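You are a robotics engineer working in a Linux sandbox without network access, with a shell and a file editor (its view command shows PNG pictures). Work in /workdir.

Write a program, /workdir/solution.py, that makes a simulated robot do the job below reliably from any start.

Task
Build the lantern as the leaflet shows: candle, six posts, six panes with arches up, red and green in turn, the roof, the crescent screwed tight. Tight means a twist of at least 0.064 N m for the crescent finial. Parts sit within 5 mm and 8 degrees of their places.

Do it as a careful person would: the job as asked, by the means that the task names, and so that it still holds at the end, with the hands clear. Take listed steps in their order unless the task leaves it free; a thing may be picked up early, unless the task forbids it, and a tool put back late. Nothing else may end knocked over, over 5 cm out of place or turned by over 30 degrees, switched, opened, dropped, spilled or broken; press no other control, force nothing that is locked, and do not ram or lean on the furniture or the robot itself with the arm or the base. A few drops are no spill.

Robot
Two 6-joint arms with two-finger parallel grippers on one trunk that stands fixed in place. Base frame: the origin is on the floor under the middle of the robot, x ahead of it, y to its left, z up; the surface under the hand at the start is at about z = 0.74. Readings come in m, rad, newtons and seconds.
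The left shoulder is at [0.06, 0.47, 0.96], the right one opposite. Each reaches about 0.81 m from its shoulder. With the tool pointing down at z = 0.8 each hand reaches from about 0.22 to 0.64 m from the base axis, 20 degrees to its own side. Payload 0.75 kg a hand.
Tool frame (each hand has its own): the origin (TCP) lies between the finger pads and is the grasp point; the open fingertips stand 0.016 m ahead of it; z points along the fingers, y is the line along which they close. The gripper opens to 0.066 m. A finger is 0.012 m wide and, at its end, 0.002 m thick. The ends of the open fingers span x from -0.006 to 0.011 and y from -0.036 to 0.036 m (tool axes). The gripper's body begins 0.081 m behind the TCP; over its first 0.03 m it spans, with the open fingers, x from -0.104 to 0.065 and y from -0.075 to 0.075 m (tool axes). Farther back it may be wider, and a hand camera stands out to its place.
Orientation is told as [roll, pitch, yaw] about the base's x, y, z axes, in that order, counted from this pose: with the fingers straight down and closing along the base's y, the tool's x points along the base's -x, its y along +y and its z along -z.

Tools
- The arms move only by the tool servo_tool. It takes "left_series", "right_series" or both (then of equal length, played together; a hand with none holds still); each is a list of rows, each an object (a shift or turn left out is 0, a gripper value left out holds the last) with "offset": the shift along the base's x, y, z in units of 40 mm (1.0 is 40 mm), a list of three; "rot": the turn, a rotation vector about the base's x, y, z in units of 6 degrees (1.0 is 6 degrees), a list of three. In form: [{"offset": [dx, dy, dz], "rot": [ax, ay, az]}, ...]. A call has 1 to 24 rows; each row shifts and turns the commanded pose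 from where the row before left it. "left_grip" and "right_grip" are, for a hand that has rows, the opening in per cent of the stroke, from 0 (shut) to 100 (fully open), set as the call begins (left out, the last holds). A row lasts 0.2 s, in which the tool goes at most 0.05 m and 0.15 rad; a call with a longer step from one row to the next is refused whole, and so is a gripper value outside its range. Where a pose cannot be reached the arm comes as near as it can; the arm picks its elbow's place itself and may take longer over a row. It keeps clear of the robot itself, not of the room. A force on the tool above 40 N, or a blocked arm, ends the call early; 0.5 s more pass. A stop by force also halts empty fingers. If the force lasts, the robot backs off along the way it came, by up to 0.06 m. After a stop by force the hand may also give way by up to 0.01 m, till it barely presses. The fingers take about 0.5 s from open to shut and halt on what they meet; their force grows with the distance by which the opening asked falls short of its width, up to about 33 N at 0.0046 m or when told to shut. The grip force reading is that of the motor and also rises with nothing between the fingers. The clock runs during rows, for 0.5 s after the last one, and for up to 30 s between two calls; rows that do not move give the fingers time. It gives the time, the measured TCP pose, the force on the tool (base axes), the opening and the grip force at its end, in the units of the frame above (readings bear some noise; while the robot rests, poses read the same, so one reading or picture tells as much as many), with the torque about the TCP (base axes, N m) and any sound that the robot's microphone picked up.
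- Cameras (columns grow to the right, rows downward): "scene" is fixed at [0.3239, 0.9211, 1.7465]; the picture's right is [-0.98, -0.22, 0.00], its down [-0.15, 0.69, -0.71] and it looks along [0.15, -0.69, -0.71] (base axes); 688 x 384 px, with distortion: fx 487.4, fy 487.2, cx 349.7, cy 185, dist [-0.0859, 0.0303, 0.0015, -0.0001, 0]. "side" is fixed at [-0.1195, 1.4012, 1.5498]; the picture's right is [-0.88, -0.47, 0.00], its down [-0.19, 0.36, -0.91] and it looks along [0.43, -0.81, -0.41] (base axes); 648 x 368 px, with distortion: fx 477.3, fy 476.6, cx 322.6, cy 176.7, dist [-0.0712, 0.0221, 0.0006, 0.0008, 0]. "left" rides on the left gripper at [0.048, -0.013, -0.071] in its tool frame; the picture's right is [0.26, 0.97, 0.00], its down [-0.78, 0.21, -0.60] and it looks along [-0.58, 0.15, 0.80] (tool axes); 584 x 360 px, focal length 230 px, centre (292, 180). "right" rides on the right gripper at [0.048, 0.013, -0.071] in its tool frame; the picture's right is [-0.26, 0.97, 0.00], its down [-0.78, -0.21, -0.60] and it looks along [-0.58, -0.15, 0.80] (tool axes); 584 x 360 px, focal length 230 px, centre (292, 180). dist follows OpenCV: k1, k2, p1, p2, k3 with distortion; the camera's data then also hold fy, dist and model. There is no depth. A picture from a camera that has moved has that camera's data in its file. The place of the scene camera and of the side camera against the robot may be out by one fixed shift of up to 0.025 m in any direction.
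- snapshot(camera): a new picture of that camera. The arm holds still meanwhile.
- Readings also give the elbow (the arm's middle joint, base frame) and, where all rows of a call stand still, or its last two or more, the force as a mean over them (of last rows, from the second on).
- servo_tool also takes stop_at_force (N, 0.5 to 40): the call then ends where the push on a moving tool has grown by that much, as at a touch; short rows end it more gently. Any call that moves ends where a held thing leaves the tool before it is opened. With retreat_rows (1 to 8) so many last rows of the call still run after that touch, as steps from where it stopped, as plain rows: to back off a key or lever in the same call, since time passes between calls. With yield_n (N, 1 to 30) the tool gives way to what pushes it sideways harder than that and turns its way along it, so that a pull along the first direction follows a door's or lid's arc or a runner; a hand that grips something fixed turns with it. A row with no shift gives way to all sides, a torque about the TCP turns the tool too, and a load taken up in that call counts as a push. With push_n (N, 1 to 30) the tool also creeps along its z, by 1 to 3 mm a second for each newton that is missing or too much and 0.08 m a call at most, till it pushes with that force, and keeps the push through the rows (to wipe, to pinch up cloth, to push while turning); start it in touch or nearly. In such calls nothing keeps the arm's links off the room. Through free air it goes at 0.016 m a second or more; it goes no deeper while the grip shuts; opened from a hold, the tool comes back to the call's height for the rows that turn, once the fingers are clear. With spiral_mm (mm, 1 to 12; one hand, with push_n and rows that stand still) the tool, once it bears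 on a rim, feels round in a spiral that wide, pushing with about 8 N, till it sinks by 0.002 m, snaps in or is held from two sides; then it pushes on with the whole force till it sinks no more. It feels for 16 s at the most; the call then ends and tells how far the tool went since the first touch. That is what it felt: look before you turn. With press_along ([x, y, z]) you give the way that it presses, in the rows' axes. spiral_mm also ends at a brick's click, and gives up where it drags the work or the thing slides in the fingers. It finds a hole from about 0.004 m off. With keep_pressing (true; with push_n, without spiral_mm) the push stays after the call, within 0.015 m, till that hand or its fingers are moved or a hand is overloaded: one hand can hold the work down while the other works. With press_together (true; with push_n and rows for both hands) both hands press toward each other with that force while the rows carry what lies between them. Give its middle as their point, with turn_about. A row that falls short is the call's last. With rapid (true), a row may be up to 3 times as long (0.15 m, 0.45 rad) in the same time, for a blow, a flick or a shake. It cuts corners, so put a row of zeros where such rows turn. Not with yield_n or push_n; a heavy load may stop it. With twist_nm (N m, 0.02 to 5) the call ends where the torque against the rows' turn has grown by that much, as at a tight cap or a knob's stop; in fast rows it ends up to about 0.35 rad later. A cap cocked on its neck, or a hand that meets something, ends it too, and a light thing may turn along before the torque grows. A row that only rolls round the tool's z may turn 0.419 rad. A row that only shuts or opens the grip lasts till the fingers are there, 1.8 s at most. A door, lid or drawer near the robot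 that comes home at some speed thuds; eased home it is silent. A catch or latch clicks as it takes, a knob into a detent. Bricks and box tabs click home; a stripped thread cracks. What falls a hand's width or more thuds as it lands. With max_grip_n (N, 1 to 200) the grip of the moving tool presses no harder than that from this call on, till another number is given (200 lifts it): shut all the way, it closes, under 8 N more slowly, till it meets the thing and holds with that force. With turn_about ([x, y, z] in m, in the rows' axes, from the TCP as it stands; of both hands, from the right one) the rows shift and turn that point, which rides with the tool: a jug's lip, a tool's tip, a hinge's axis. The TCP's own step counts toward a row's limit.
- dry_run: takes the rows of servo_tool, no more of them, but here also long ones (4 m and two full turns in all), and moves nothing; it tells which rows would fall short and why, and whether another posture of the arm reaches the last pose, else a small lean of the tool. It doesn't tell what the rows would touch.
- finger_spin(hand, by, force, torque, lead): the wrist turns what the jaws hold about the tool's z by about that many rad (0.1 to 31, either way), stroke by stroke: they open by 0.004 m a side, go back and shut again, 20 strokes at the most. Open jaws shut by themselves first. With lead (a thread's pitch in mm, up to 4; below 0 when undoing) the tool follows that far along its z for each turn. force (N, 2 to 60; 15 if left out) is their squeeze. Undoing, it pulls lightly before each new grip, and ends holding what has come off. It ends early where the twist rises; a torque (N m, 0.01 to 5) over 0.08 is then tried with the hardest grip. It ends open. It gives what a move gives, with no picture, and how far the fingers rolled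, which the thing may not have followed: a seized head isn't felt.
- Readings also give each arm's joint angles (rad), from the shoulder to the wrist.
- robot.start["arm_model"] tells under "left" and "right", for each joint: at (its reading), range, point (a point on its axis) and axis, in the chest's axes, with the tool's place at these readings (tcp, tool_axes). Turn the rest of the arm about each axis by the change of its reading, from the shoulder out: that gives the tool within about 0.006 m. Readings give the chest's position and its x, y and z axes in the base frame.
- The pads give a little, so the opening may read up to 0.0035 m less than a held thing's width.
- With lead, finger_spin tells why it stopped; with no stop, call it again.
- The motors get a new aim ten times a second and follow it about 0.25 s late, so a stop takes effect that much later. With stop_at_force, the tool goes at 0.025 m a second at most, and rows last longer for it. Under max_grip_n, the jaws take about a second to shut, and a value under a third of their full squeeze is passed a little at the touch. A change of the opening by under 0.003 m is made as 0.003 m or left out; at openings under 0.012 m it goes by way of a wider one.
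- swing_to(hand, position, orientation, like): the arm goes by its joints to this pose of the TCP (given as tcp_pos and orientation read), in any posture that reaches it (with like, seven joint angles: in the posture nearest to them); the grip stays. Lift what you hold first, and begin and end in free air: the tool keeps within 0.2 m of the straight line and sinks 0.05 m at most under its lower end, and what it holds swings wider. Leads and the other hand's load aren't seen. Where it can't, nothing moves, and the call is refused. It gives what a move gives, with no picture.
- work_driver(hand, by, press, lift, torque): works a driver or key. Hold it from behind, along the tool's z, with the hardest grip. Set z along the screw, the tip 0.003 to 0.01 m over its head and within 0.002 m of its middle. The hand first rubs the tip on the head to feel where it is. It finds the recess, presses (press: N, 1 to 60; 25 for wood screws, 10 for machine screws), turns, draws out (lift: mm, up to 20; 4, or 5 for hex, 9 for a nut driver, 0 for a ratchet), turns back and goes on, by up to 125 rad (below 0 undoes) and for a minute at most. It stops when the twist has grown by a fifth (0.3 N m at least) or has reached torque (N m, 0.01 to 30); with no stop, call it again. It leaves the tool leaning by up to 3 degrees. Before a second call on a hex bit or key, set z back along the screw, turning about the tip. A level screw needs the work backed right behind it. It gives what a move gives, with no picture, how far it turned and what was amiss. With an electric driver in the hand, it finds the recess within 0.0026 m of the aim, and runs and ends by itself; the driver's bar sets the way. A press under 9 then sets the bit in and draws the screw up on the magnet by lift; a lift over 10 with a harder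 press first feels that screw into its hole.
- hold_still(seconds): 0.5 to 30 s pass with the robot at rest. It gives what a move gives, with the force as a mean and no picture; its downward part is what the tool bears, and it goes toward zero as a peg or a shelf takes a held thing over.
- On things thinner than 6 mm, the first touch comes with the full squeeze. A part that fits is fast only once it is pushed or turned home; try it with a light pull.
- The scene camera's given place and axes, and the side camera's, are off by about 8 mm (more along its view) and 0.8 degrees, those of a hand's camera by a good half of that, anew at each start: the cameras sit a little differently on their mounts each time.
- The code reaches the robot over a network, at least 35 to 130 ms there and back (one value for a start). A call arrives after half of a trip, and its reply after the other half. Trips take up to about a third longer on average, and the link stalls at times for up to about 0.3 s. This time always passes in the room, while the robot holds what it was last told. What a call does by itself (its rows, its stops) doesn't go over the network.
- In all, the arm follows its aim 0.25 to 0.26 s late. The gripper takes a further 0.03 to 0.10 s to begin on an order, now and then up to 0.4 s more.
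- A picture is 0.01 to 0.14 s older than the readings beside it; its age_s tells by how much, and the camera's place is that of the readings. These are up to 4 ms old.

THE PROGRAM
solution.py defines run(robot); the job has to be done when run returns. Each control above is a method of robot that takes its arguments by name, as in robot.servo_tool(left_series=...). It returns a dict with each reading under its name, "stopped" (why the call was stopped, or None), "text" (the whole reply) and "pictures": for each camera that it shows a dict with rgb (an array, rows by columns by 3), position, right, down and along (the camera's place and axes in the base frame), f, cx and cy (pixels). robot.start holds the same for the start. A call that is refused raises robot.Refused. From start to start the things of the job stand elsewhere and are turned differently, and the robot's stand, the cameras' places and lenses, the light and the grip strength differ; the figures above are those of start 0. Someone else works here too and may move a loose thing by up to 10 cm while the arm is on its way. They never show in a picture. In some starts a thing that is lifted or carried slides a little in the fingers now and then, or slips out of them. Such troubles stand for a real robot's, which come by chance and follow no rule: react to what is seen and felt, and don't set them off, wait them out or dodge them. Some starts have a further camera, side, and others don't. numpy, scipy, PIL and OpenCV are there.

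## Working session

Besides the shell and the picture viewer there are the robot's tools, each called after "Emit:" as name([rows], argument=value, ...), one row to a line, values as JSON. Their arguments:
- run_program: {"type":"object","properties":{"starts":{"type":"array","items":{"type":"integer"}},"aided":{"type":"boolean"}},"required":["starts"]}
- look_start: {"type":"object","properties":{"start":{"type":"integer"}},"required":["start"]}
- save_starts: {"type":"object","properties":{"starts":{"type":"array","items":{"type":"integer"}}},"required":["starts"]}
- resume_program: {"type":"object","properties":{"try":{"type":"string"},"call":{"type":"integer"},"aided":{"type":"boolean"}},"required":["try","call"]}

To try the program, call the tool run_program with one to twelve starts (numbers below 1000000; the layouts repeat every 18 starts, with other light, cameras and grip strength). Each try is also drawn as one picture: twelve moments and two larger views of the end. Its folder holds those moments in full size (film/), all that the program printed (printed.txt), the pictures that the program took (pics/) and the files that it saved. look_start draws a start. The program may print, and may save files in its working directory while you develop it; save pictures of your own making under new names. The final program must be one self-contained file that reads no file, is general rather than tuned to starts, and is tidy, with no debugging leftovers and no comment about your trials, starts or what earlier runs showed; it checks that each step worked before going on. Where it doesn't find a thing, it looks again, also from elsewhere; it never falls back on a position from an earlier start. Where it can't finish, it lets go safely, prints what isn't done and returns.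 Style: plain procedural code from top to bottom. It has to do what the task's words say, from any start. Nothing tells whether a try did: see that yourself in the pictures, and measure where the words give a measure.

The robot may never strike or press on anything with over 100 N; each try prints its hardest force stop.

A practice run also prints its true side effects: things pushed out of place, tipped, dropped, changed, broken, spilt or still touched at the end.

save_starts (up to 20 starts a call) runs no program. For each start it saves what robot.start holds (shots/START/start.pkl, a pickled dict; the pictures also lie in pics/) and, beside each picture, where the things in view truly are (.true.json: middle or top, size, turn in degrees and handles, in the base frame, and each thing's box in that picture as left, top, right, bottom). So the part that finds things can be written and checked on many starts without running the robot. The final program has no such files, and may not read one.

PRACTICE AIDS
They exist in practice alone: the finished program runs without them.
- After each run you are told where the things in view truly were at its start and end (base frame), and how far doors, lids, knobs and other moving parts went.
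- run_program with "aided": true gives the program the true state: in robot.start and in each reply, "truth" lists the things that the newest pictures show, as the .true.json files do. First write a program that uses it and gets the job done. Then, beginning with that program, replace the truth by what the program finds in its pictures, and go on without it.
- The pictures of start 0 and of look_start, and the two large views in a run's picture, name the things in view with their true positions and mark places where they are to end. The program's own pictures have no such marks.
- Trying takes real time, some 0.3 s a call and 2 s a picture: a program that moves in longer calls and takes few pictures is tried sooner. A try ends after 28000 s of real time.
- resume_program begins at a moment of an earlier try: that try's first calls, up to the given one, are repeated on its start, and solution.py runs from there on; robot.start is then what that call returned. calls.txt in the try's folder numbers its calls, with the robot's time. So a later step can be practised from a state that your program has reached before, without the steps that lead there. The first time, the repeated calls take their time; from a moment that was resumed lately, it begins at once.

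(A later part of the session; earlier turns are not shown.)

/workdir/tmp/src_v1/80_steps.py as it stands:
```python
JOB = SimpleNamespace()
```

```bash
cd /workdir; cat src/70_handling.py src/80_steps.py src/90_run.py
```

```text
# ---------------------------------------------------------------- handling a thing

GRIP_FORCE = {"candle": 20}


def with_support(name):
    """A thing, after the rack or base that it stands in."""
    parent = FRAMES[name].parent
    return [parent, name] if FRAMES[parent].kind else [name]


def pinch(hand, name, grip):
    """From now on the thing rides with the hand, whose pads have drawn it into the plane between them."""
    slip = to_step(relate(name, hand)[0] @ grip) * (1, 0, 1, 0, 1, 0)
    put(name, hand, from_step(slip) @ inverse(grip), spread(0, (0, 0, 0.02)))
    loosen(name, (0.001, 0.0003, 0.001, 0.006, 0.015, 0.006), grip)


def take(hand, name, grip, width):
    """Closes a hand on a thing that lies somewhere or is in the other hand."""
    kind, giver = FRAMES[name].kind, FRAMES[name].parent
    travel(hand, joints_for(hand, where(name) @ grip @ shift(z=-REACH_IN)), opening_for(width))
    if not look(hand, *with_support(name)) and not (giver in HANDS and look(giver, name)):
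        note("not seen before the grip:", name)
    move_straight(hand, where(name) @ grip @ shift(z=-REACH_IN * 0.7))
    line_up(hand, where(name) @ grip @ shift(z=-REACH_IN * 0.7), np.zeros(3), 0.0015, 1)
    move_straight(hand, where(name) @ grip)
    line_up(hand, where(name) @ grip, np.zeros(3), 0.0008, 2)
    note("at grip", name, mm(to_step(inverse(grip) @ relate(hand, name)[0])))
    set_grip(hand, 0, max_grip_n=GRIP_FORCE.get(kind, 200))
    ARMS[hand].grip_width = ARMS[hand].opening
    note("gripped", mm(ARMS[hand].opening), mm(width))
    if not max(0.0007, width - 0.0045) < ARMS[hand].opening < width + 0.0015:
        let_go(hand, width)
        raise Trouble(f"the {hand} hand missed the {kind}")
    pinch(hand, name, grip)


def let_go(hand, width, parent=None):
    """Opens a hand and draws it back along its fingers; what it held is left on the parent."""
    name = held_by(hand)
    set_grip(hand, opening_for(width))
    if name:
        attach(name, parent)
    move_straight(hand, where(hand) @ shift(z=-REACH_IN), 0.05)


def pick_up(name, endings):
    cost, *choice = choose_grip(name, endings)
    if cost == np.inf:
        raise Trouble(f"no grip on the {FRAMES[name].kind} is within reach")
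    hand, grip, width = choice
    note("pick", name, hand, "lean", np.arccos(-(where(name) @ grip)[2, 2]), mm(grip[:3, 3]), joints_for(hand, where(name) @ grip))
    take(hand, name, grip, width)
    move_straight(hand, shift(z=LIFT) @ where(hand), 0.05)
    slacken(name, 0.0007)
    look(hand, name)


def hand_over(name, options):
    """Passes a held thing to the other hand, in one of the grips that this hand can finish with."""
    giver = FRAMES[name].parent
    taker, giver_width = OTHER[giver], ARMS[giver].opening + 0.0013
    for _, second, width in islice(second_grips(name, inverse(FRAMES[name].local), giver_width, options), 6):
        place = meeting_place(giver, name, second, width)
        if place is not None:
            break
    else:
        raise Trouble(f"the hands cannot meet on the {FRAMES[name].kind}")
    note("handover", name, mm(second[:3, 3]), joints_for(giver, place @ inverse(FRAMES[name].local)), joints_for(taker, place @ second))
    travel(giver, joints_for(giver, place @ inverse(FRAMES[name].local)))
    slacken(name, 0.0007)
    inspect(taker, name)
    take(taker, name, second, width)
    let_go(giver, giver_width)
    slacken(name, 0.001)
    look(giver, name)
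    look(taker, name)
    park(giver)


def best_ending(name, places):
    """Of some places and their likenesses, the one that the holding hand brings a thing to most easily; else None."""
    hand, grip = FRAMES[name].parent, inverse(FRAMES[name].local)
    room = surroundings(hand, [OTHER[hand]])
    goals = likenesses(name, places)
    costs = [tool_cost(hand, goal @ grip, LIFT) for goal in goals]
    return next(((costs[k], goals[k]) for k in np.argsort(costs) if costs[k] < 4.5 and has_room(hand, goals[k] @ grip, ARMS[hand].opening, room, -0.0005)),
                (np.inf, None))


def get_hold(names, places, only=None):
    """Gets one of some like things into a hand that can bring it to one of some places; returns the thing and the place.

    With only, just these hands with these grips may do the last part.
    """
    name, kind = names[0], FRAMES[names[0]].kind
    allowed = only or {hand: GRIPS[kind] for hand in HANDS}
    endings = {hand: usable_grips(hand, name, places, allowed.get(hand, []), surroundings(hand, [name, OTHER[hand]])) for hand in HANDS}
    note("endings", name, {hand: [round(float(c), 2) for c, i, _ in options[:3]] for hand, options in endings.items()})
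    if len(names) > 1:
        name = min(names, key=lambda name: choose_grip(name, endings)[0] + length(relate(name, "base")[0][:3, 3]))
    if FRAMES[name].parent not in HANDS:
        find(name)
        pick_up(name, endings)
    for passes in range(4):
        hand = FRAMES[name].parent
        cost, goal = best_ending(name, places) if hand in allowed else (np.inf, None)
        onward = next(second_grips(name, inverse(FRAMES[name].local), ARMS[hand].opening + 0.0013, endings[OTHER[hand]]), (np.inf,))
        if cost < min(onward[0] + HANDOVER_COST + passes, RELAY_COST + 1):
            return name, goal
        hand_over(name, endings[OTHER[hand]] if onward[0] < np.inf else RELAYS.get(kind, []))
    raise Trouble(f"the {kind} is held in a way that does not reach its place")


# ---------------------------------------------------------------- putting the parts together

RIM = {"candle": WELL_TOP - BASE_FLOOR, "post": SOCKET_TOP - BASE_FLOOR, "roof": 0.012}  # how deep a part sinks into its seat
ROOF_SEAT = shift(z=0.115)
SEATS = {}  # of the parts that are built in
PANE_LEAN = 0.2
# Where a pane's leading edge is sent: across the slot, above its floor, and then also the pane's lean.
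PANE_DESCENT = [(0.008, 0.022), (0.005, 0.017), (0.001, 0.0115)]
PANE_CATCH = [(-0.005, 0.01, PANE_LEAN), (-0.004, 0.009, PANE_LEAN / 2), (-0.003, 0.008, 0.01), (-0.003, 0.007, -0.04), (-0.0015, 0.003, 0)]


def tool_for(name, support, place):
    """The tool's pose that brings what it holds to a place on a support."""
    return where(support) @ place @ inverse(FRAMES[name].local)


def off_seat(name, support, seat):
    """How far a thing is from a seat, along the seat's axes."""
    return (inverse(seat) @ relate(name, support)[0])[:3, 3]


def is_seated(name, support, seat):
    """Whether a thing, or one of its likenesses, sits in a seat."""
    kind = FRAMES[name].kind
    steps = np.array([to_step(inverse(seat) @ relate(name, support)[0] @ same) for same in SAME_LOOK[kind]])
    if kind in ("post", "candle", "crescent"):
        steps[:, 5] *= 0.1
    step = steps[length(steps[:, 3:]).argmin()]
    note("seat", name, mm(step))
    return FRAMES[name].parent == support and length(step[:3]) < 0.0035 and length(step[3:]) < 0.11


def watch(name, support):
    """Looks with both cameras at a held thing near its support, from elsewhere if need be."""
    hand = FRAMES[name].parent
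    seen = {*look(hand, support, name), *look(OTHER[hand], support, name)}
    for size in (0.002, 0.006):
        for missing in {name, support} - seen:
            slacken(missing, size)
            seen |= inspect(OTHER[hand], missing, *{name, support} - {missing})
    if {name, support} - seen:
        raise Trouble(f"the {FRAMES[name].kind} cannot be seen over the {support}")


def bring_over(name, support, place):
    """Carries a held thing to a place over its support, and the other hand to where it sees both."""
    hand = FRAMES[name].parent
    travel(hand, joints_for(hand, tool_for(name, support, place)))
    slacken(name, 0.0007)
    look(hand, support, name)
    inspect(OTHER[hand], name, support)


def hover(name, support, place, tolerance):
    hand = FRAMES[name].parent
    move_straight(hand, tool_for(name, support, place))
    watch(name, support)
    line_up(hand, tool_for(name, support, place), FRAMES[name].local[:3, 3], tolerance, 3)


def lower_in(name, support, seat):
    """Lowers a held thing straight into its seat; tells whether it went past the rim."""
    hand, rim = FRAMES[name].parent, RIM[FRAMES[name].kind]
    hover(name, support, shift(z=rim + 0.005) @ seat, 0.0006)
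    note("hover", name, mm(off_seat(name, support, seat)))
    for height in (max(rim - 0.008, 0.001), 0.0):
        push_to(hand, tool_for(name, support, shift(z=height) @ seat))
        note("  down", mm(off_seat(name, support, seat)), LINK.reply[hand + "_ft_force"])
        if off_seat(name, support, seat)[2] > height + 0.0045:
            return False
    return True


def on_edge(seat, side, across, height, lean=PANE_LEAN):
    """A pane's pose with the leading edge of its foot so far before a slot's middle and above its floor."""
    return seat @ shift(0, side * across, height) @ spin(X, side * lean) @ shift(0, side * PANE_THICKNESS / 2)


def slide_in(name, seat, side):
    """Draws the edge of a leaning pane over a slot till it catches, and stands it up; tells whether it went in."""
    hand = FRAMES[name].parent
    move_straight(hand, tool_for(name, "base", on_edge(seat, side, 0.014, 0.036)))
    hover(name, "base", on_edge(seat, side, 0.0105, 0.027), 0.001)
    note("hover", name, side, mm(off_seat(name, "base", seat)))
    for across, height in PANE_DESCENT:
        lead = shift(z=tool_at(hand, ARMS[hand].sent)[2, 3] - where(hand)[2, 3])
        push_to(hand, lead @ tool_for(name, "base", on_edge(seat, side, across, height)), 0.02)
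        note("  sweep", mm(off_seat(name, "base", seat)), LINK.reply[hand + "_ft_force"])
    for across, height, lean in PANE_CATCH:
        if off_seat(name, "base", seat)[2] > 0.0108 or lean == 0:
            push_to(hand, lead @ tool_for(name, "base", on_edge(seat, side, across, height, lean)), 0.012 if lean == PANE_LEAN else 0.03)
            note("  down", mm(off_seat(name, "base", seat)), LINK.reply[hand + "_ft_force"])
    return off_seat(name, "base", seat)[2] < 0.008


def release(name, support):
    """Lets go of a thing on its support and looks how it stands."""
    hand = FRAMES[name].parent
    relax(hand)
    let_go(hand, ARMS[hand].opening + 0.0013, support)
    loosen(name, spread((0.001, 0.001, 0.003), 0.02))
    slacken("base", 0.0005)
    seen = look(OTHER[hand], support, name) + look(hand, support, name)
    if name not in seen:
        find(name)


def spare_parts(kind):
    """The parts of a kind that are not built in; if one of them has left its rack, only that one."""
    names = [name for name, frame in FRAMES.items() if frame.kind == kind and name not in SEATS]
    return [name for name in names if FRAMES[name].parent != FRAMES[name].home[0]][:1] or names


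def install(kind, seat):
    """Puts a candle, post, pane or roof into its seat in the base."""
    name, goal = get_hold(spare_parts(kind), [where("base") @ seat])
    hand, goal = FRAMES[name].parent, inverse(where("base")) @ goal
    outside = np.sign(goal[:3, 1] @ goal[:3, 3])
    side = min((outside, -outside), key=lambda side: 0.4 * (side != outside)
               + strain(joints_for(hand, tool_for(name, "base", on_edge(goal, side, 0.014, 0.036)))))
    note("install", name, hand, joints_for(hand, tool_for(name, "base", goal)))
    for attempt in range(4):
        if attempt:
            move_straight(hand, shift(z=0.016) @ where(hand), 0.04)
            slacken(name, 0.001)
        else:
            bring_over(name, "base", shift(z=RIM[kind] + 0.018) @ goal if kind in RIM else on_edge(goal, side, 0.032, 0.04))
        if lower_in(name, "base", goal) if kind in RIM else slide_in(name, goal, side):
            break
    else:
        move_straight(hand, shift(z=0.014) @ where(hand), 0.04)
        raise Trouble(f"the {kind} does not go into its seat")
    release(name, "base")
    if not is_seated(name, "base", seat):
        raise Trouble(f"the {kind} does not sit right")
    SEATS[name] = seat


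def screw_on():
    name, goal = get_hold(["crescent"], [where("roof") @ shift(z=STUD_TOP - 0.01)], {hand: SCREW_GRIPS for hand in HANDS})
    hand, goal = FRAMES[name].parent, inverse(where("roof")) @ goal
    note("install", name, hand, joints_for(hand, tool_for(name, "roof", goal)))
    checkpoint("crescent")
    bring_over(name, "roof", shift(z=0.024) @ goal)
    checkpoint("over")


# ---------------------------------------------------------------- making room


def within_mat(points):
    """How far inside the mat's outline the outermost of some points lies, all in the mat's frame."""
    outline = BELIEF.mat_outline
    inward = unit(np.roll(outline, -2, axis=0) + np.roll(outline, -3, axis=0) - outline - np.roll(outline, -1, axis=0))
    return ((points[:, None, :2] - outline) * inward).sum(-1).min()


def on_mat(*ignore):
    """The things on the mat, in its frame, but for these and what rides on them."""
    return pack([(shape_of(name), relate(name, "mat")[0]) for name in things()
                 if rides_on(name, "mat") and not any(name == other or rides_on(name, other) for other in ignore)])


def building_place():
    """Where on the mat the base is best built on: near enough for the left hand to come straight down on the roof."""
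    here, room, options = FRAMES["base"].local, on_mat("base", "crescent"), []
    shoulders = [apply(inverse(where("mat")), SHOULDER[hand])[:2] for hand in HANDS]
    for x in np.arange(-0.25, 0.15, 0.006):
        for y in np.arange(-0.1, 0.3, 0.006):
            left, right = length(shoulders - np.array([x, y]))
            options += [(4 * max(left, 0.505) + right + 0.01 * abs(yaw), shift(x, y) @ pose(axes=here[:3, :3]) @ spin(Z, yaw))
                        for yaw in np.linspace(-0.45, 0.45, 7)]
    margin = min(0.009, gap([(SHAPES["base"], here)], room))
    for _, place in sorted(options, key=lambda option: option[0]):
        if (within_mat(apply(place, corners(0.094, 0))) > -0.015
                and all(gap([(SHAPES["base"], on_way)], room) > margin for on_way in way_to(place)[::-1])):
            return place
    return here


def way_to(place):
    """The base's poses on the mat, on its straight way to a place."""
    here = FRAMES["base"].local
    return [here @ from_step(part * to_step(inverse(here) @ place)) for part in np.linspace(0.15, 1, 10)]


def free_places(name, keep_clear=()):
    """Poses in which a thing can rest on the mat, well away from other things and some more points."""
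    shape, local = shape_of(name), FRAMES[name].home[1]
    taken = np.vstack([on_mat(name).cloud, *keep_clear])[:, :2]
    spots = CELLS[::7, ::7].reshape(-1, 3)
    spots = [spot for spot in spots if within_mat(spot[None]) > shape.radius + 0.005]
    shoulder = apply(inverse(where("mat")), SHOULDER["right"])
    spots.sort(key=lambda spot: max(length((spot - shoulder)[:2]), 0.45) - 4 * min(length(taken - spot[:2]).min() - shape.radius, 0.07))
    return [where("mat") @ resting(shape, spin(Z, yaw) @ local, spot) for spot in spots[:3] for yaw in np.arange(6) * np.pi / 3]


def set_down(name, places):
    """Puts a thing at one of some places on the mat."""
    goal = get_hold([name], places)[1]
    hand, grip = FRAMES[name].parent, inverse(FRAMES[name].local)
    travel(hand, joints_for(hand, shift(z=0.025) @ goal @ grip))
    move_straight(hand, shift(z=0.008) @ goal @ grip)
    push_to(hand, shift(z=-0.001) @ goal @ grip)
    relax(hand)
    let_go(hand, ARMS[hand].opening + 0.0013, "mat")
    put_on_mat(name, inverse(where("mat")) @ goal, 0.003)
    find(name)


def move_base():
    """Draws the base to where both hands can work on it; the crescent is first put out of its way."""
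    find("base")
    place = building_place()
    note("building place", mm((where("mat") @ place)[:3, 3]), [round(length((where("mat") @ place)[:2, 3] - SHOULDER[h][:2]), 3) for h in HANDS])
    if length(place[:3, 3] - FRAMES["base"].local[:3, 3]) < 0.012:
        return
    swept = [apply(on_way, SHAPES["base"].cloud) for on_way in way_to(place)]
    lying = apply(FRAMES["crescent"].local, SHAPES["crescent"].centre)
    if length((np.vstack(swept) - lying)[:, :2]).min() < 0.034:
        FRAMES["crescent"].home = ("mat", FRAMES["crescent"].local)
        set_down("crescent", free_places("crescent", swept))
        find("base")
    options = []
    for hand in HANDS:
        room = surroundings(hand, ["base", OTHER[hand]])
        for grip, same in product(GRIPS["base"], SAME_LOOK["base"]):
            tools = [frame @ same @ grip.tool for frame in (where("base"), where("mat") @ place)]
            pull = unit(tools[1][:3, 3] - tools[0][:3, 3]) @ unit(tools[0][:3, 3] - where("base")[:3, 3])
            cost = sum(tool_cost(hand, tool, 0.01) for tool in tools) - pull
            if cost < 5 and all(has_room(hand, tool, grip.width, room) for tool in tools):
                options.append((cost, hand, same @ grip.tool, grip.width))
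    if not options:
        raise Trouble("no grip on the base is within reach")
    _, hand, grip, width = min(options, key=lambda option: option[0])
    note("base grip", hand, _, joints_for(hand, where("base") @ grip))
    take(hand, "base", grip, width)
    goal = where("mat") @ place @ inverse(FRAMES["base"].local)
    push_to(hand, shift(z=0.008) @ where(hand))
    note("lifted", mm(where("base")[:3, 3]), LINK.reply[hand + "_ft_force"])
    push_to(hand, shift(z=0.008) @ goal, 0.05)
    note("drawn", mm(to_step(inverse(goal) @ where(hand))), LINK.reply[hand + "_ft_force"])
    push_to(hand, goal)
    relax(hand)
    let_go(hand, width, "mat")
    put_on_mat("base", resting(SHAPES["base"], spin(Z, heading(FRAMES["base"].local[:3, 0])), FRAMES["base"].local[:3, 3]), 0.004)
    look(hand, "base")
    find("base")
    note("base at", mm(to_step(inverse(place) @ FRAMES["base"].local)))
    if length(place[:3, 3] - FRAMES["base"].local[:3, 3]) > 0.015:
        raise Trouble("the base did not come along")


# ---------------------------------------------------------------- the job


def recover():
    """After trouble: finds out what the hands still hold, and takes them clear of what they touch."""
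    for hand in HANDS:
        name, arm = held_by(hand), ARMS[hand]
        if name:
            set_grip(hand, 0)
            if arm.opening < 0.0007:
                note("LOST", name)
                attach(name, "mat")
                FRAMES[name].parent = None
            else:
                slacken(name, 0.002)


def attempt(step, *arguments):
    """Does a step, and tries it again after trouble."""
    for remaining in (3, 2, 1, 0):
        try:
            return step(*arguments)
        except Trouble as trouble:
            note("TROUBLE", step.__name__, trouble)
            if not remaining:
                raise
            recover()


def farthest_first(seats, hand):
    return sorted(range(6), key=lambda index: -length((where("base") @ seats(index))[:3, 3] - SHOULDER[hand]))


def build():
    for hand in HANDS:
        swing(hand, PARKED[hand])
    survey()
    checkpoint("survey")
    attempt(install, "candle", shift(z=BASE_FLOOR))
    checkpoint("candle")
    attempt(move_base)
    checkpoint("base")
    for index in farthest_first(socket_pose, "left"):
        attempt(install, "post", socket_pose(index))
    checkpoint("posts")
    first = farthest_first(socket_pose, "right")[0]
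    for step, kind in zip((-1, 0, 1, -2, -3, 2), 3 * ("red pane", "green pane")):
        attempt(install, kind, slot_pose(first + step))
    checkpoint("panes")
    attempt(install, "roof", ROOF_SEAT)
    checkpoint("roof")
    attempt(screw_on)


def run(robot):
    connect(robot)
    SEATS.clear()
    build()
    if 0:
        park(hand)
```

```bash
cd /workdir; cat dev/hooks.py dev/full.py dev/build.py dev/ed.py dev/dry.py dev/dryall.sh dev/ls.sh dev/lib.py dev/show.py dev/e12.py dev/why.py
```

```text
# ======== development hooks
import pickle as _pk, time as _tm, json as _js, glob as _gl, os as _os, traceback as _tb
np.set_printoptions(precision=2,suppress=True,linewidth=200)
_LOG=open('log.txt','a'); _N=[0]; _CALL=[0]; _T0=_tm.time()
def log(*a): print(f"[{LINK.reply['time_s']:6.1f} c{_CALL[0]}]",*a,file=_LOG,flush=True)
def _state(): return dict(FRAMES=FRAMES,ARMS=ARMS,cov=BELIEF.cov,outline=BELIEF.mat_outline,SEATS=SEATS)
def _restore(s):
    FRAMES.clear(); FRAMES.update(s['FRAMES']); ARMS.clear(); ARMS.update(s['ARMS']); BELIEF.cov=s['cov']
    BELIEF.mat_outline=s.get('outline'); SEATS.update(s.get('SEATS',{}))
_new_shot=new_shot
def new_shot(hand,picture):
    s=_new_shot(hand,picture); _N[0]+=1; s.n=_N[0]; _os.makedirs('s',exist_ok=True)
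    st=_state(); st['cov']=st['cov'].astype(np.float64)
    _pk.dump(dict(hand=hand,pic={k:v for k,v in picture.items() if k!='rgb'},png=cv2.imencode('.png',picture['rgb'])[1],state=st,t=LINK.reply['time_s'],call=_CALL[0]),open(f's/{s.n}.pkl','wb'))
    return s
class _Rb:
    def __init__(s,rb): s._rb=rb; s.start=rb.start; s.Refused=rb.Refused; s.truth=rb.start.get('truth')
    def __getattr__(s,k):
        f=getattr(s._rb,k)
        def g(**a):
            r=f(**a); _CALL[0]+=1
            if r.get('truth'): s.truth=r['truth']
            if r.get('stopped'): log('STOPPED',k,r['stopped'])
            snd=[l for l in str(r.get('text')).split('\n') if 'sound' in l.lower() or 'heard' in l.lower()]
            if snd: log('SOUND',snd)
            return r
        return g
def mm(v): return (np.asarray(v)*1e3).round(2)
def checkpoint(tag): _pk.dump(dict(_state(),call=_CALL[0],n=_N[0]),open(f'cp_{tag}.pkl','wb')); log('CHECKPOINT',tag,'call',_CALL[0])
def resume(robot,path):
    LINK.robot=_Rb(robot); LINK.lenses=_pk.load(open("/workdir/dev/lenses.pkl","rb")); reset_belief(); s=_pk.load(open(path,'rb')); _restore(s); _CALL[0]=s['call']; take_readings(robot.start)
def start_no(): return int(_os.getcwd().split('start')[-1].split('_')[0])
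KIND={'lantern base':'base','battery candle':'candle','brass post':'post','red pane':'red pane','green pane':'green pane','lantern roof':'roof','crescent finial':'crescent'}
def truth_list(s):
    L=[]
    for f in _gl.glob(f'/workdir/shots/{s%18}/pics/*.true.json'):
        for t in _js.load(open(f))['things']:
            if t['name'] in KIND and not any(length(np.array(t['centre'])-u['centre'])<.004 for u in L): L.append(t)
    return L
def from_truth(L,sig=1.):
    M=inverse(FRAMES['mat'].local); G=lambda n:[t for t in L if t['name'].endswith(n)]
    for n,k in (('base','base'),('roof','roof'),('candle','candle')):
        t=G(n)[0]; add_frame(k,'mat',M@shift(*t['centre'][:2],.752)@spin(Z,np.radians(t['yaw'])),spread((.001*sig,.001*sig,.0001),(.001,.001,.01*sig)),k)
    for n,k,PL in (('post','post rack',POST_PLACES),('pane','pane rack',PANE_PLACES)):
        c=np.mean([t['centre'] for t in G(n)],0); yaw=np.radians(np.median([t['yaw'] for t in G(n)])+90)
        T=shift(c[0],c[1],.752)@spin(Z,wrap(yaw,np.pi)); add_frame(k,'mat',M@T,spread((.002*sig,.002*sig,.0001),(.001,.001,.01*sig)),k)
        for i,p in enumerate(PL):
            t=min(G(n),key=lambda t:length((T@p)[:2,3]-t['centre'][:2]))
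            add_frame(f'{n} {i}',k,p,spread((.0005,.0005,.0002),(.025,.01 if n=='pane' else .025,.02)),KIND[t['name']])
    t=G('finial')[0]; c=np.array(t['centre'])
    if t['tilt']<20: add_frame('crescent','mat',M@shift(c[0],c[1],.752)@spin(Z,np.radians(t['yaw'])),spread((.002,.002,.0001),(.002,.002,.03)),'crescent')
    else:
        add_frame('crescent','mat',M@pose(c)@spin(Z,np.radians(t['yaw']))@spin(X,np.radians(t['tilt']))@shift(z=-.0285),spread(.002,.03),'crescent')

_run=None
def guarded(f):
    def g(robot):
        try: f(robot)
        except Exception: log(_tb.format_exc()); print('FAILED',_tb.format_exc().strip().split('\n')[-1])
    return g
def note(*a): log(*[np.round(x,2) if isinstance(x,(float,np.floating)) else x for x in a])
_see=see
def see(shot,name):
    fits=[(fit_thing(shot,name,m),m) for m in (0,.004)]; before=relate(name,shot.camera)[0]
    fit,moved=max(fits,key=lambda o:merit(o[0])-20*o[1]); ok=merit(fit)>=GOOD_FIT
    if ok: slacken(name,moved); accept(shot,name,fit)
    log('  shot',shot.n,shot.hand,name,'none' if fit is None else f"{'' if ok else 'X'}{fit.quality:.2f}/{len(fit.trust)}/s{fit.surprise:.1f}{' MOVED' if moved else ''}"); return ok
_servo=servo
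def servo(hand,rows,opening=None,**o):
    try: _servo(hand,rows,opening,**o)
    finally: print(_CALL[0],hand,len(rows),*np.r_[ARMS[hand].joints,ARMS[hand].aim,ARMS[hand].sag,ARMS[hand].opening,LINK.reply[hand+'_ft_force']].round(4),file=_SV,flush=True)
_SV=open('servo.txt','a')
_run=run
def run(robot): _run(_Rb(robot))
run=guarded(run)
import sys,glob
s=''.join(open(f).read() for f in sorted(glob.glob('/workdir/src/[0-9]*.py'))).rstrip()+'\n'
for f in sys.argv[1:]: s+='\n\n'+open('/workdir/dev/'+f+'.py').read()
compile(s,'solution.py','exec'); open('/workdir/solution.py','w').write(s)
def sub(p,*pairs):
    import glob
    p=glob.glob('/workdir/src/'+p+'*.py')[0] if p[0].isdigit() else p
    s=open(p).read()
    for a,b in zip(pairs[::2],pairs[1::2]):
        assert s.count(a)==1,(p,a,s.count(a)); s=s.replace(a,b)
    open(p,'w').write(s)
def redef(p,name,new):
    """replace a top-level function"""
    import glob,re
    p=glob.glob('/workdir/src/'+p+'*.py')[0]; s=open(p).read()
    m=re.search(r'^def '+name+r'\(.*?(?=^\S|\Z)',s[:],re.S|re.M); a=m.start()
    m2=re.search(r'^[^\s)]',s[a+4:].split('\n',1)[1],re.M); b=len(s) if m2 is None else a+4+len(s[a+4:].split('\n',1)[0])+1+m2.start()
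    open(p,'w').write(s[:a]+(new.strip('\n')+'\n\n\n' if new.strip() else '')+s[b:])
"""dry.py layouts... : the job with a mock robot and perfect sight"""
exec(open('/workdir/dev/lib.py').read())
import json,traceback
_gl=glob;_js=json
H=open('/workdir/dev/hooks.py').read(); exec(H[H.index('KIND='):H.index('_run=None')])
np.set_printoptions(precision=2)
V=int(os.environ.get('V',0)); OUT=[]
def mm(v): return (np.asarray(v)*1e3).round(1)
def note(*a):
    if V or a[0] in ('TROUBLE',): print(f'  [{R.t:.0f}]',*a)
    if a[0]=='pick': OUT.append(f"{a[1][:2]}{a[2][0].upper()}{a[4]:.1f}")
    if a[0]=='handover': OUT.append('>')
    if a[0]=='install': OUT.append(f"e{a[3][2]:.1f}")
    if a[0]=='building place': OUT.append(str([float(x) for x in a[2]]+[round(float(length(a[1][:2]/1e3-apply(where('crescent'),Z*.028)[:2])),2)]))
def checkpoint(t): OUT.append('|')
class Mock:
    Refused=RuntimeError
    def __init__(s,n):
        s.start=pickle.load(open(f'/workdir/shots/{n}/start.pkl','rb')); s.t=0; s.w={h:.066 for h in HANDS}; s.next=0; s.shots=0
        s.q={h:arm_joints(h,rd(h,s.start)) for h in HANDS}; s.c={h:arm_chain(h,s.q[h]+SAG)[0] for h in HANDS}
    def reply(s):
        r=dict(stopped=None,time_s=s.t,text='')
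        for h in HANDS:
            T=arm_chain(h,s.q[h])[0]; r[h+'_tcp_pos']=T[:3,3]; r[h+'_orientation']=Rotation.from_matrix(T[:3,:3]@FINGERS_DOWN).as_euler('xyz'); r[h+'_gripper_width']=s.w[h]; r[h+'_ft_force']=0
        return r
    def go(s,h): a=arm_joints(h,s.c[h])-SAG; s.q[h]=np.clip(s.q[h],a-PLAY,a+PLAY)
    def servo_tool(s,**k):
        for h in HANDS:
            for row in k.get(h+'_series',[]):
                o=np.array(row.get('offset',(0,0,0)))*.04; r=np.array(row.get('rot',(0,0,0)))*ROW_TURN; assert length(o)<=.05 and length(r)<=.15
                s.c[h]=pose(s.c[h][:3,3]+o,turn(r)@s.c[h][:3,:3]); s.go(h); s.t+=.2
            if h+'_grip' in k: s.w[h]=k[h+'_grip']*.00066 or (s.next-.0013)
        s.t+=.6; return s.reply()
    def swing_to(s,hand,position,orientation,like):
        s.c[hand]=pose(position,Rotation.from_euler('xyz',orientation).as_matrix()@FINGERS_DOWN); s.go(hand); return s.reply()
    def snapshot(s,camera): s.shots+=1; s.t+=.2; return dict(pictures=s.start['pictures'])
def see(shot,name):
    e=visible_edges(shot,shape_of(name),relate(name,shot.camera)[0],obstacles(shot,name)); ok=len(e.slopes)>=20
    if V>1: print('     see',shot.hand,name,len(e.slopes))
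    if ok: accept(shot,name,SimpleNamespace(weight=e.slopes.T@e.slopes*.6,pull=np.zeros(6)))
    return ok
LAST={}
_gh=get_hold
def get_hold(*a): LAST['get_hold']=a; return _gh(*a)
_tr=travel
def travel(*a): LAST['travel']=a; return _tr(*a)
_take=take
def take(hand,name,grip,width): R.next=width; _take(hand,name,grip,width)
def search(name,shots=()): raise Trouble('search '+name)
def survey():
    from_truth(truth_list(S)); c=FRAMES['post rack'].local; a=wrap(heading(c[:3,0]),np.pi); p=FRAMES['pane rack'].local[:3,3]
    ys=[FRAMES[n].local[1,3]+d for n,d in (('post rack',.09),('roof',.09))]; y=(max(ys)+p[1]-.085)/2
    BELIEF.mat_outline=apply(shift(*c[:3,3])@spin(Z,a),rectangle(-.068,.262,-.657,.193,0))[:,:2]
    for h in HANDS:
        for v in OVERVIEWS[:3]: see(take_overview(h,v),'base')
        park(h)
if __name__=='__main__':
  for S in map(int,sys.argv[1:]):
    R=Mock(S); OUT.clear(); t=time.time()
    try: run(R)
    except Trouble as e: OUT.append('FAILED '+str(e)); pickle.dump(dict(FRAMES=FRAMES,ARMS=ARMS,cov=BELIEF.cov,outline=BELIEF.mat_outline,SEATS=SEATS,LAST=LAST),open(f'/tmp/fail{S}.pkl','wb'))
    print(S,f'cpu {time.time()-t:.0f} sim {R.t:.0f} shots {R.shots}',' '.join(OUT),flush=True)
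cd /workdir; A=${1:-"0 1 2 3 4 8 9 10 12"}; B=${2:-"17 11 5 6 7 13 14 15 16"}
(timeout 570 python3 dev/dry.py $A > /tmp/d1.txt 2>&1 &  timeout 570 python3 dev/dry.py $B > /tmp/d2.txt 2>&1; wait); cat /tmp/d1.txt /tmp/d2.txt | uniq -f2 | sed 's/poL[^|]*|/../; s/ shots [0-9]* | ca[^|]*|//; s/paR//g' | cut -c1-300
#!/bin/bash
# ls.sh run [pattern-to-drop]
grep -v "^\[.*\]   shot" /workdir/runs/$1/log.txt | sed 's/np.float64//g; s/  */ /g' | grep -v "${2:-zzzz}" | cut -c1-${W:-170}
"""development: load the source parts as one namespace"""
import glob,pickle,time,sys,os
for _f in sorted(glob.glob('/workdir/src/[0-9]*.py')): exec(compile(open(_f).read(),_f,'exec'))
np.set_printoptions(precision=4,suppress=True,linewidth=200)
sys.path.insert(0,'/workdir/dev')
from sheet import sheet
def rd(h,r): return pose(r[h+'_tcp_pos'],Rotation.from_euler('xyz',r[h+'_orientation']).as_matrix()@np.diag([-1.,1,-1]))
def campose(p):
    u,_,vt=np.linalg.svd(np.array([p['right'],p['down'],p['along']]).T); return pose(p['position'],u@vt)
def drawfit(shot,fits,n=450,box=None):
    E=[(f.edges,f.trust) if hasattr(f,'edges') else (f,np.ones(len(f.pixels))) for f in fits if f is not None]
    u=np.vstack([e.pixels for e,_ in E]+[np.zeros((0,2))])
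    if box is None: box=np.r_[np.maximum(u.min(0)-8,0),np.minimum(u.max(0)+8,shot.size)] if len(u) else np.r_[0,0,shot.size]
    b=np.array(box).astype(int); im=shot.rgb[b[1]:b[3],b[0]:b[2]]; s=n/max(im.shape[:2]); im=cv2.resize(im,None,fx=s,fy=s,interpolation=cv2.INTER_CUBIC)
    for e,tr in E:
        for a,v,t in zip(e.pixels,e.normals,tr):
            c=(a-b[:2]+.5)*s-.5; d=np.array([-v[1],v[0]])*min(3,s*.7)
            cv2.line(im,tuple(((c-d)*16).astype(int)),tuple(((c+d)*16).astype(int)),(255,0,255) if t>.4 else (0,255,255),1,cv2.LINE_AA,4)
    return im
def square(im,n=450):
    k=n/max(im.shape[:2]); return cv2.resize(im,None,fx=k,fy=k,interpolation=cv2.INTER_AREA if k<1 else cv2.INTER_CUBIC)
def load(run,n,restore=True):
    d=pickle.load(open(f'/workdir/runs/{run}/s/{n}.pkl','rb')); s=d['state']; d['pic']['rgb']=cv2.imdecode(d['png'],1)
    if not hasattr(BELIEF,'random'): reset_belief()
    FRAMES.clear(); FRAMES.update(s['FRAMES']); ARMS.clear(); ARMS.update(s['ARMS']); BELIEF.cov=s['cov']
    BELIEF.mat_outline=s.get('outline')
    shot=new_shot(d['hand'],d['pic']); shot.hand=d['hand']; shot.t=d['t']; return shot
def state(path):
    reset_belief(); s=pickle.load(open(path,'rb')); FRAMES.clear(); FRAMES.update(s['FRAMES']); ARMS.update(s['ARMS']); BELIEF.cov=s['cov']; BELIEF.mat_outline=s.get('outline'); SEATS.update(s.get('SEATS',{})); LINK.lenses=pickle.load(open('/workdir/dev/lenses.pkl','rb')); return s
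def mm(v): return (np.asarray(v)*1e3).round(1)
def note(*a): print('   ',*a)
def wire(shot,shape,T,im,s=1,col=(0,255,0)):
    for _,e in shape.solids:
        lo,up=np.split(e,2)
        for a,b in zip(np.vstack([lo,lo,up]),np.vstack([up,np.roll(lo,1,0),np.roll(up,1,0)])):
            P=apply(T,np.linspace(a,b,30)); P=P[P[:,2]>.012]
            if len(P)>1: cv2.polylines(im,[(((project(shot,P)+.5)*s-.5)*16).astype(np.int32)],0,col,1,cv2.LINE_AA,4)
    return im
"""show.py run n:name,name ... -> /tmp/s.png ; fits anew from the saved belief"""
exec(open('/workdir/dev/lib.py').read())
run=sys.argv[1]; ims=[]; N=int(os.environ.get('N',420))
for a in sys.argv[2:]:
    n,_,names=a.partition(':'); shot=load(run,int(n)); raw=names.endswith('!'); names=names.rstrip('!')
    if not names: ims.append(square(shot.rgb,N)); continue
    fits=[fit_thing(shot,k) for k in names.split(',')]; print(n,[None if f is None else (round(f.quality,2),len(f.trust),round(f.surprise,1),(f.step*1e3).round(1)) for f in fits])
    u=np.vstack([f.edges.pixels for f in fits if f is not None]+[np.zeros((0,2))])
    if not len(u): ims.append(square(shot.rgb,N)); continue
    c=(u.min(0)+u.max(0))/2; r=(u.max(0)-u.min(0)).max()/2+12; box=np.r_[np.maximum(c-r,0),np.minimum(c+r,shot.size)]
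    ims.append(drawfit(shot,[] if raw else fits,N,box))
k=max(1,1300//N); H=[max(i.shape[0] for i in ims[j:j+k]) for j in range(0,len(ims),k)]; out=np.zeros((sum(H),N*min(k,len(ims))+2,3),np.uint8)
for i,im in enumerate(ims): y=sum(H[:i//k]); out[y:y+im.shape[0],i%k*N:i%k*N+im.shape[1]]=im
cv2.imwrite('/tmp/s.png',out[...,::-1])
def trial(name,seat,side,lean,a):
    hand=FRAMES[name].parent; out=[]
    def tool(across,height,lean,a=a): return tool_for(name,'base',seat@shift(0,side*across,height)@spin(X,side*lean)@shift(0,side*.0015)@spin(Y,a))
    def edge(): return apply(inverse(seat)@relate(name,'base')[0],Y*-side*.0015)*(1,side,1)
    def rec(t=''): e=mm(edge()); out.append(f'{t}({e[0]:.1f},{e[1]:.1f},{e[2]:.1f})')
    move_straight(hand,tool(.014,.036,lean)); move_straight(hand,tool(.0105,.027,lean)); watch(name,'base')
    line_up(hand,tool(.0105,.027,lean),FRAMES[name].local[:3,3],.001,2); rec('H')
    lead=np.zeros(3)
    for across,height in ((.008,.022),(.005,.017),(.001,.0115)):
        if edge()[2]>.0205 or across>.001 or 1: lead=tool_at(hand,ARMS[hand].sent)[:3,3]-where(hand)[:3,3]
        lead=lead*(0,0,1)
        push_to(hand,pose(lead)@tool(across,height,lean),.02); rec()
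    for across,height,l in ((-.005,.010,lean),(-.004,.009,lean/2),(-.003,.008,0),(-.003,.007,-.04)):
        push_to(hand,pose(lead)@tool(across,height,l),.012 if l==lean else .04); rec('d' if l==lean else 'u')
        if edge()[2]<.0105: break
    push_to(hand,pose(lead)@tool(-.0015,.003,0,0),.02); rec('v'); ok=edge()[2]<.0075
    slacken(name,.0005); look(OTHER[hand],'base',name); rec('seen')
    log('TRIAL','OK' if ok else 'no',hand[0],side,lean,a,*out)
    relax(hand); move_straight(hand,shift(z=.03-edge()[2])@where(hand),.04); slacken(name,.001); look(OTHER[hand],'base',name)
def run(robot):
    s=start_no(); resume(robot,f'/workdir/runs/025_start{s}/cp_posts.pkl')
    first=farthest_first(socket_pose,'right')[0]
    for step in (1,-2,2):
        seat=slot_pose(first+step)
        name,goal=get_hold(spare_parts('red pane'),[where('base')@seat]); hand=FRAMES[name].parent; goal=inverse(where('base'))@goal
        out=np.sign(goal[:3,1]@goal[:3,3]); log('SLOT',step,hand,joints_for(hand,tool_for(name,'base',goal)),'outside',out)
        bring_over(name,'base',goal@shift(0,out*.028,.036))
        for lean,a in ((.25,0),(.25,.03),(.14,0),(.14,.03)):
            for side in (out,-out):
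                q=joints_for(hand,tool_for(name,'base',goal@shift(0,side*.014,.036)@spin(X,side*lean)))
                if q[2]<.8: log('skip',side,lean,q); continue
                try: trial(name,goal,side,lean,a)
                except Trouble as e: log('TROUBLE',e); relax(hand); move_straight(hand,shift(z=.02)@where(hand)); recover()
run=guarded(run)
exec(open('/workdir/dev/lib.py').read())
def who(hand,joints,opening,load):
    parts=arm_parts(hand,joints,opening); parts=list(zip(('fingers','palm','forearm'),parts))+[('load',(s,parts[0][1]@l)) for s,l in load]
    room=surroundings(hand); inv={id(v):k for k,v in SHAPES.items()}
    g=[(gap([p],pack([o])),a,inv.get(id(o[0]),'fingers')) for a,p in parts for o in room.parts]+[(apply(p[1],p[0].vertices)[:,2].min()-room.floor,a,'floor') for a,p in parts]
    b=min(g); return f'{b[0]*1e3:.0f}:{b[1]}/{b[2]}'
if __name__=='__main__':
  for f in sys.argv[1:]:
    s=state(f); hand,q=s['LAST']['travel'][:2]; A=ARMS[hand]; L=load_of(hand); print(f,hand,A.joints,q,tool_at(hand,A.joints)[:3,3],tool_at(hand,q)[:3,3])
    for j in (A.joints,q):
        z=tool_at(hand,j)[2,3]; print([who(hand,raised(hand,j,z+d),A.opening,L) for d in (0,.01,.03,.06,.09,.12,.16)])
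    for d in (0,.1,.2):
        a,b=(raised(hand,j,min(tool_at(hand,k)[2,3] for k in (A.joints,q))+d) for j in (A.joints,q)); print(d,[who(hand,a+p*(b-a),A.opening,L) for p in np.linspace(0,1,7)])
```

View /workdir/start0/pics/000_scene.png

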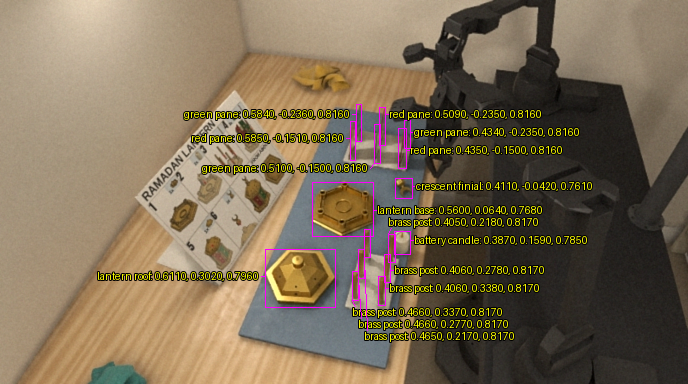

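```bash
cd /workdir; ls runs/025_start2 | head -30; bash dev/ls.sh 025_start2 | tail -25; tail -5 runs/025_start2/calls.txt; cat runs/025_start2/printed.txt | tail
```

```text
calls.txt
cp_base.pkl
cp_candle.pkl
cp_panes.pkl
cp_posts.pkl
cp_roof.pkl
cp_survey.pkl
film
film.png
log.txt
pics
printed.txt
s
servo.txt
solution.py
[1041.5 c785] sweep [-3.61 4.63 17.57] [-0.7, -2.7, 9.5]
[1042.7 c786] sweep [-4.21 3.87 17.48] [-3.3, -0.5, 10.0]
[1043.8 c787] sweep [-4.69 2.12 17.25] [-2.8, -1.3, 11.3]
[1045.0 c788] sweep [-4.73 0.52 17.03] [-2.1, -1.8, 11.5]
[1046.1 c789] sweep [-5.27 -1.09 16.67] [-7.7, 4.4, 9.3]
[1047.9 c790] down [-5.56 2.8 17.01] [4.5, -8.9, 2.3]
[1049.2 c791] down [-8.45 1.54 16.06] [-2.2, -1.7, 13.2]
[1054.7 c798] hover pane 0 -1.0 [ -0.26 -12.78 26.48]
[1056.3 c799] sweep [-1.09 -2.61 15.85] [5.0, -11.0, -2.8]
[1057.6 c800] sweep [-0.67 -1.21 12.11] [1.7, -1.9, 3.6]
[1058.8 c801] sweep [-0.56 -0.29 10.17] [0.8, -0.9, 5.0]
[1060.2 c802] down [-2.14 -0.38 9.37] [-6.2, 8.5, 1.8]
[1061.5 c803] down [-1.09 0.1 4.5 ] [1.1, -3.2, 4.9]
[1065.0 c808] seat pane 0 [ 0.05 0.12 0.36 43. 16.75 -18.89]
[1065.0 c808] CHECKPOINT panes call 808
[1065.0 c808] endings roof {'left': [0.02, 0.03, 0.08], 'right': [0.19, 0.21, 0.36]}
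[1071.0 c810] pick roof left lean 0.2 [ 1.17 -0.68 79.94] [-0.12 0.41 1.81 -0.13 0.73 0.27]
[1078.6 c816] at grip roof [-0.23 -0.04 0.65 2.38 0.76 -2.4 ]
[1079.6 c817] gripped 25.1 25.2
[1080.9 c819] install roof left [-0.94 0.41 1.4 -0.01 1.17 -0.28]
[1091.8 c826] hover roof [-0.41 0.21 15.41]
[1093.5 c827] down [0.65 1.6 5.11] [1.4, -3.3, 3.3]
[1094.4 c828] down [1.4 0.89 0.9 ] [1.4, -2.4, 2.4]
[1098.1 c833] seat roof [ 1.34 -0.02 -0.53 -1.94 -1.75 0.91]
[1098.1 c833] CHECKPOINT roof call 833
831 1098.1 s servo_tool
832 1098.2 s snapshot
833 1098.3 s snapshot
834 1101.5 s servo_tool
835 1105.5 s servo_tool
```

```bash
cd /workdir; ls runs/025_start2/film runs/025_start2/pics | head -30; ls runs/025_start2/s | wc -l; grep -n "shot" runs/025_start2/log.txt | tail -12; grep -ril "leaflet" --include=*.md --include=*.txt . 2>/dev/null | head; ls *.png /tmp/*.png 2>/dev/null | head -30
```

```text
runs/025_start2/film:
00_0s.png
01_42s.png
02_86s.png
03_125s.png
04_180s.png
05_259s.png
06_396s.png
07_548s.png
08_717s.png
09_843s.png
10_985s.png
11_1105s.png

runs/025_start2/pics:
000_left.json
000_left.png
000_right.json
000_right.png
000_scene.json
000_scene.png
000_side.json
000_side.png
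005_left.json
005_left.png
007_left.json
007_left.png
010_left.json
010_left.png
013_left.json
221
748:[1086.4 c821]   shot 216 left base none
749:[1086.4 c821]   shot 216 left roof 0.75/229/s0.8
750:[1090.7 c823]   shot 217 right base 0.77/262/s0.9
751:[1090.7 c823]   shot 217 right roof 0.72/311/s1.7
752:[1091.8 c825]   shot 218 left base none
753:[1091.8 c825]   shot 218 left roof 0.75/229/s0.6
754:[1091.8 c826]   shot 219 right base 0.78/260/s1.2
755:[1091.8 c826]   shot 219 right roof 0.71/326/s0.5
759:[1098.1 c832]   shot 220 right base 0.77/258/s0.9
760:[1098.1 c832]   shot 220 right roof 0.73/388/s0.6
761:[1098.1 c833]   shot 221 left base none
762:[1098.1 c833]   shot 221 left roof 0.77/305/s1.2
/tmp/lay.png
/tmp/s.png
/tmp/s2.png
```

```bash
cd /workdir; python3 dev/show.py 025_start2 216 220 221
```

```text
(no output)
```

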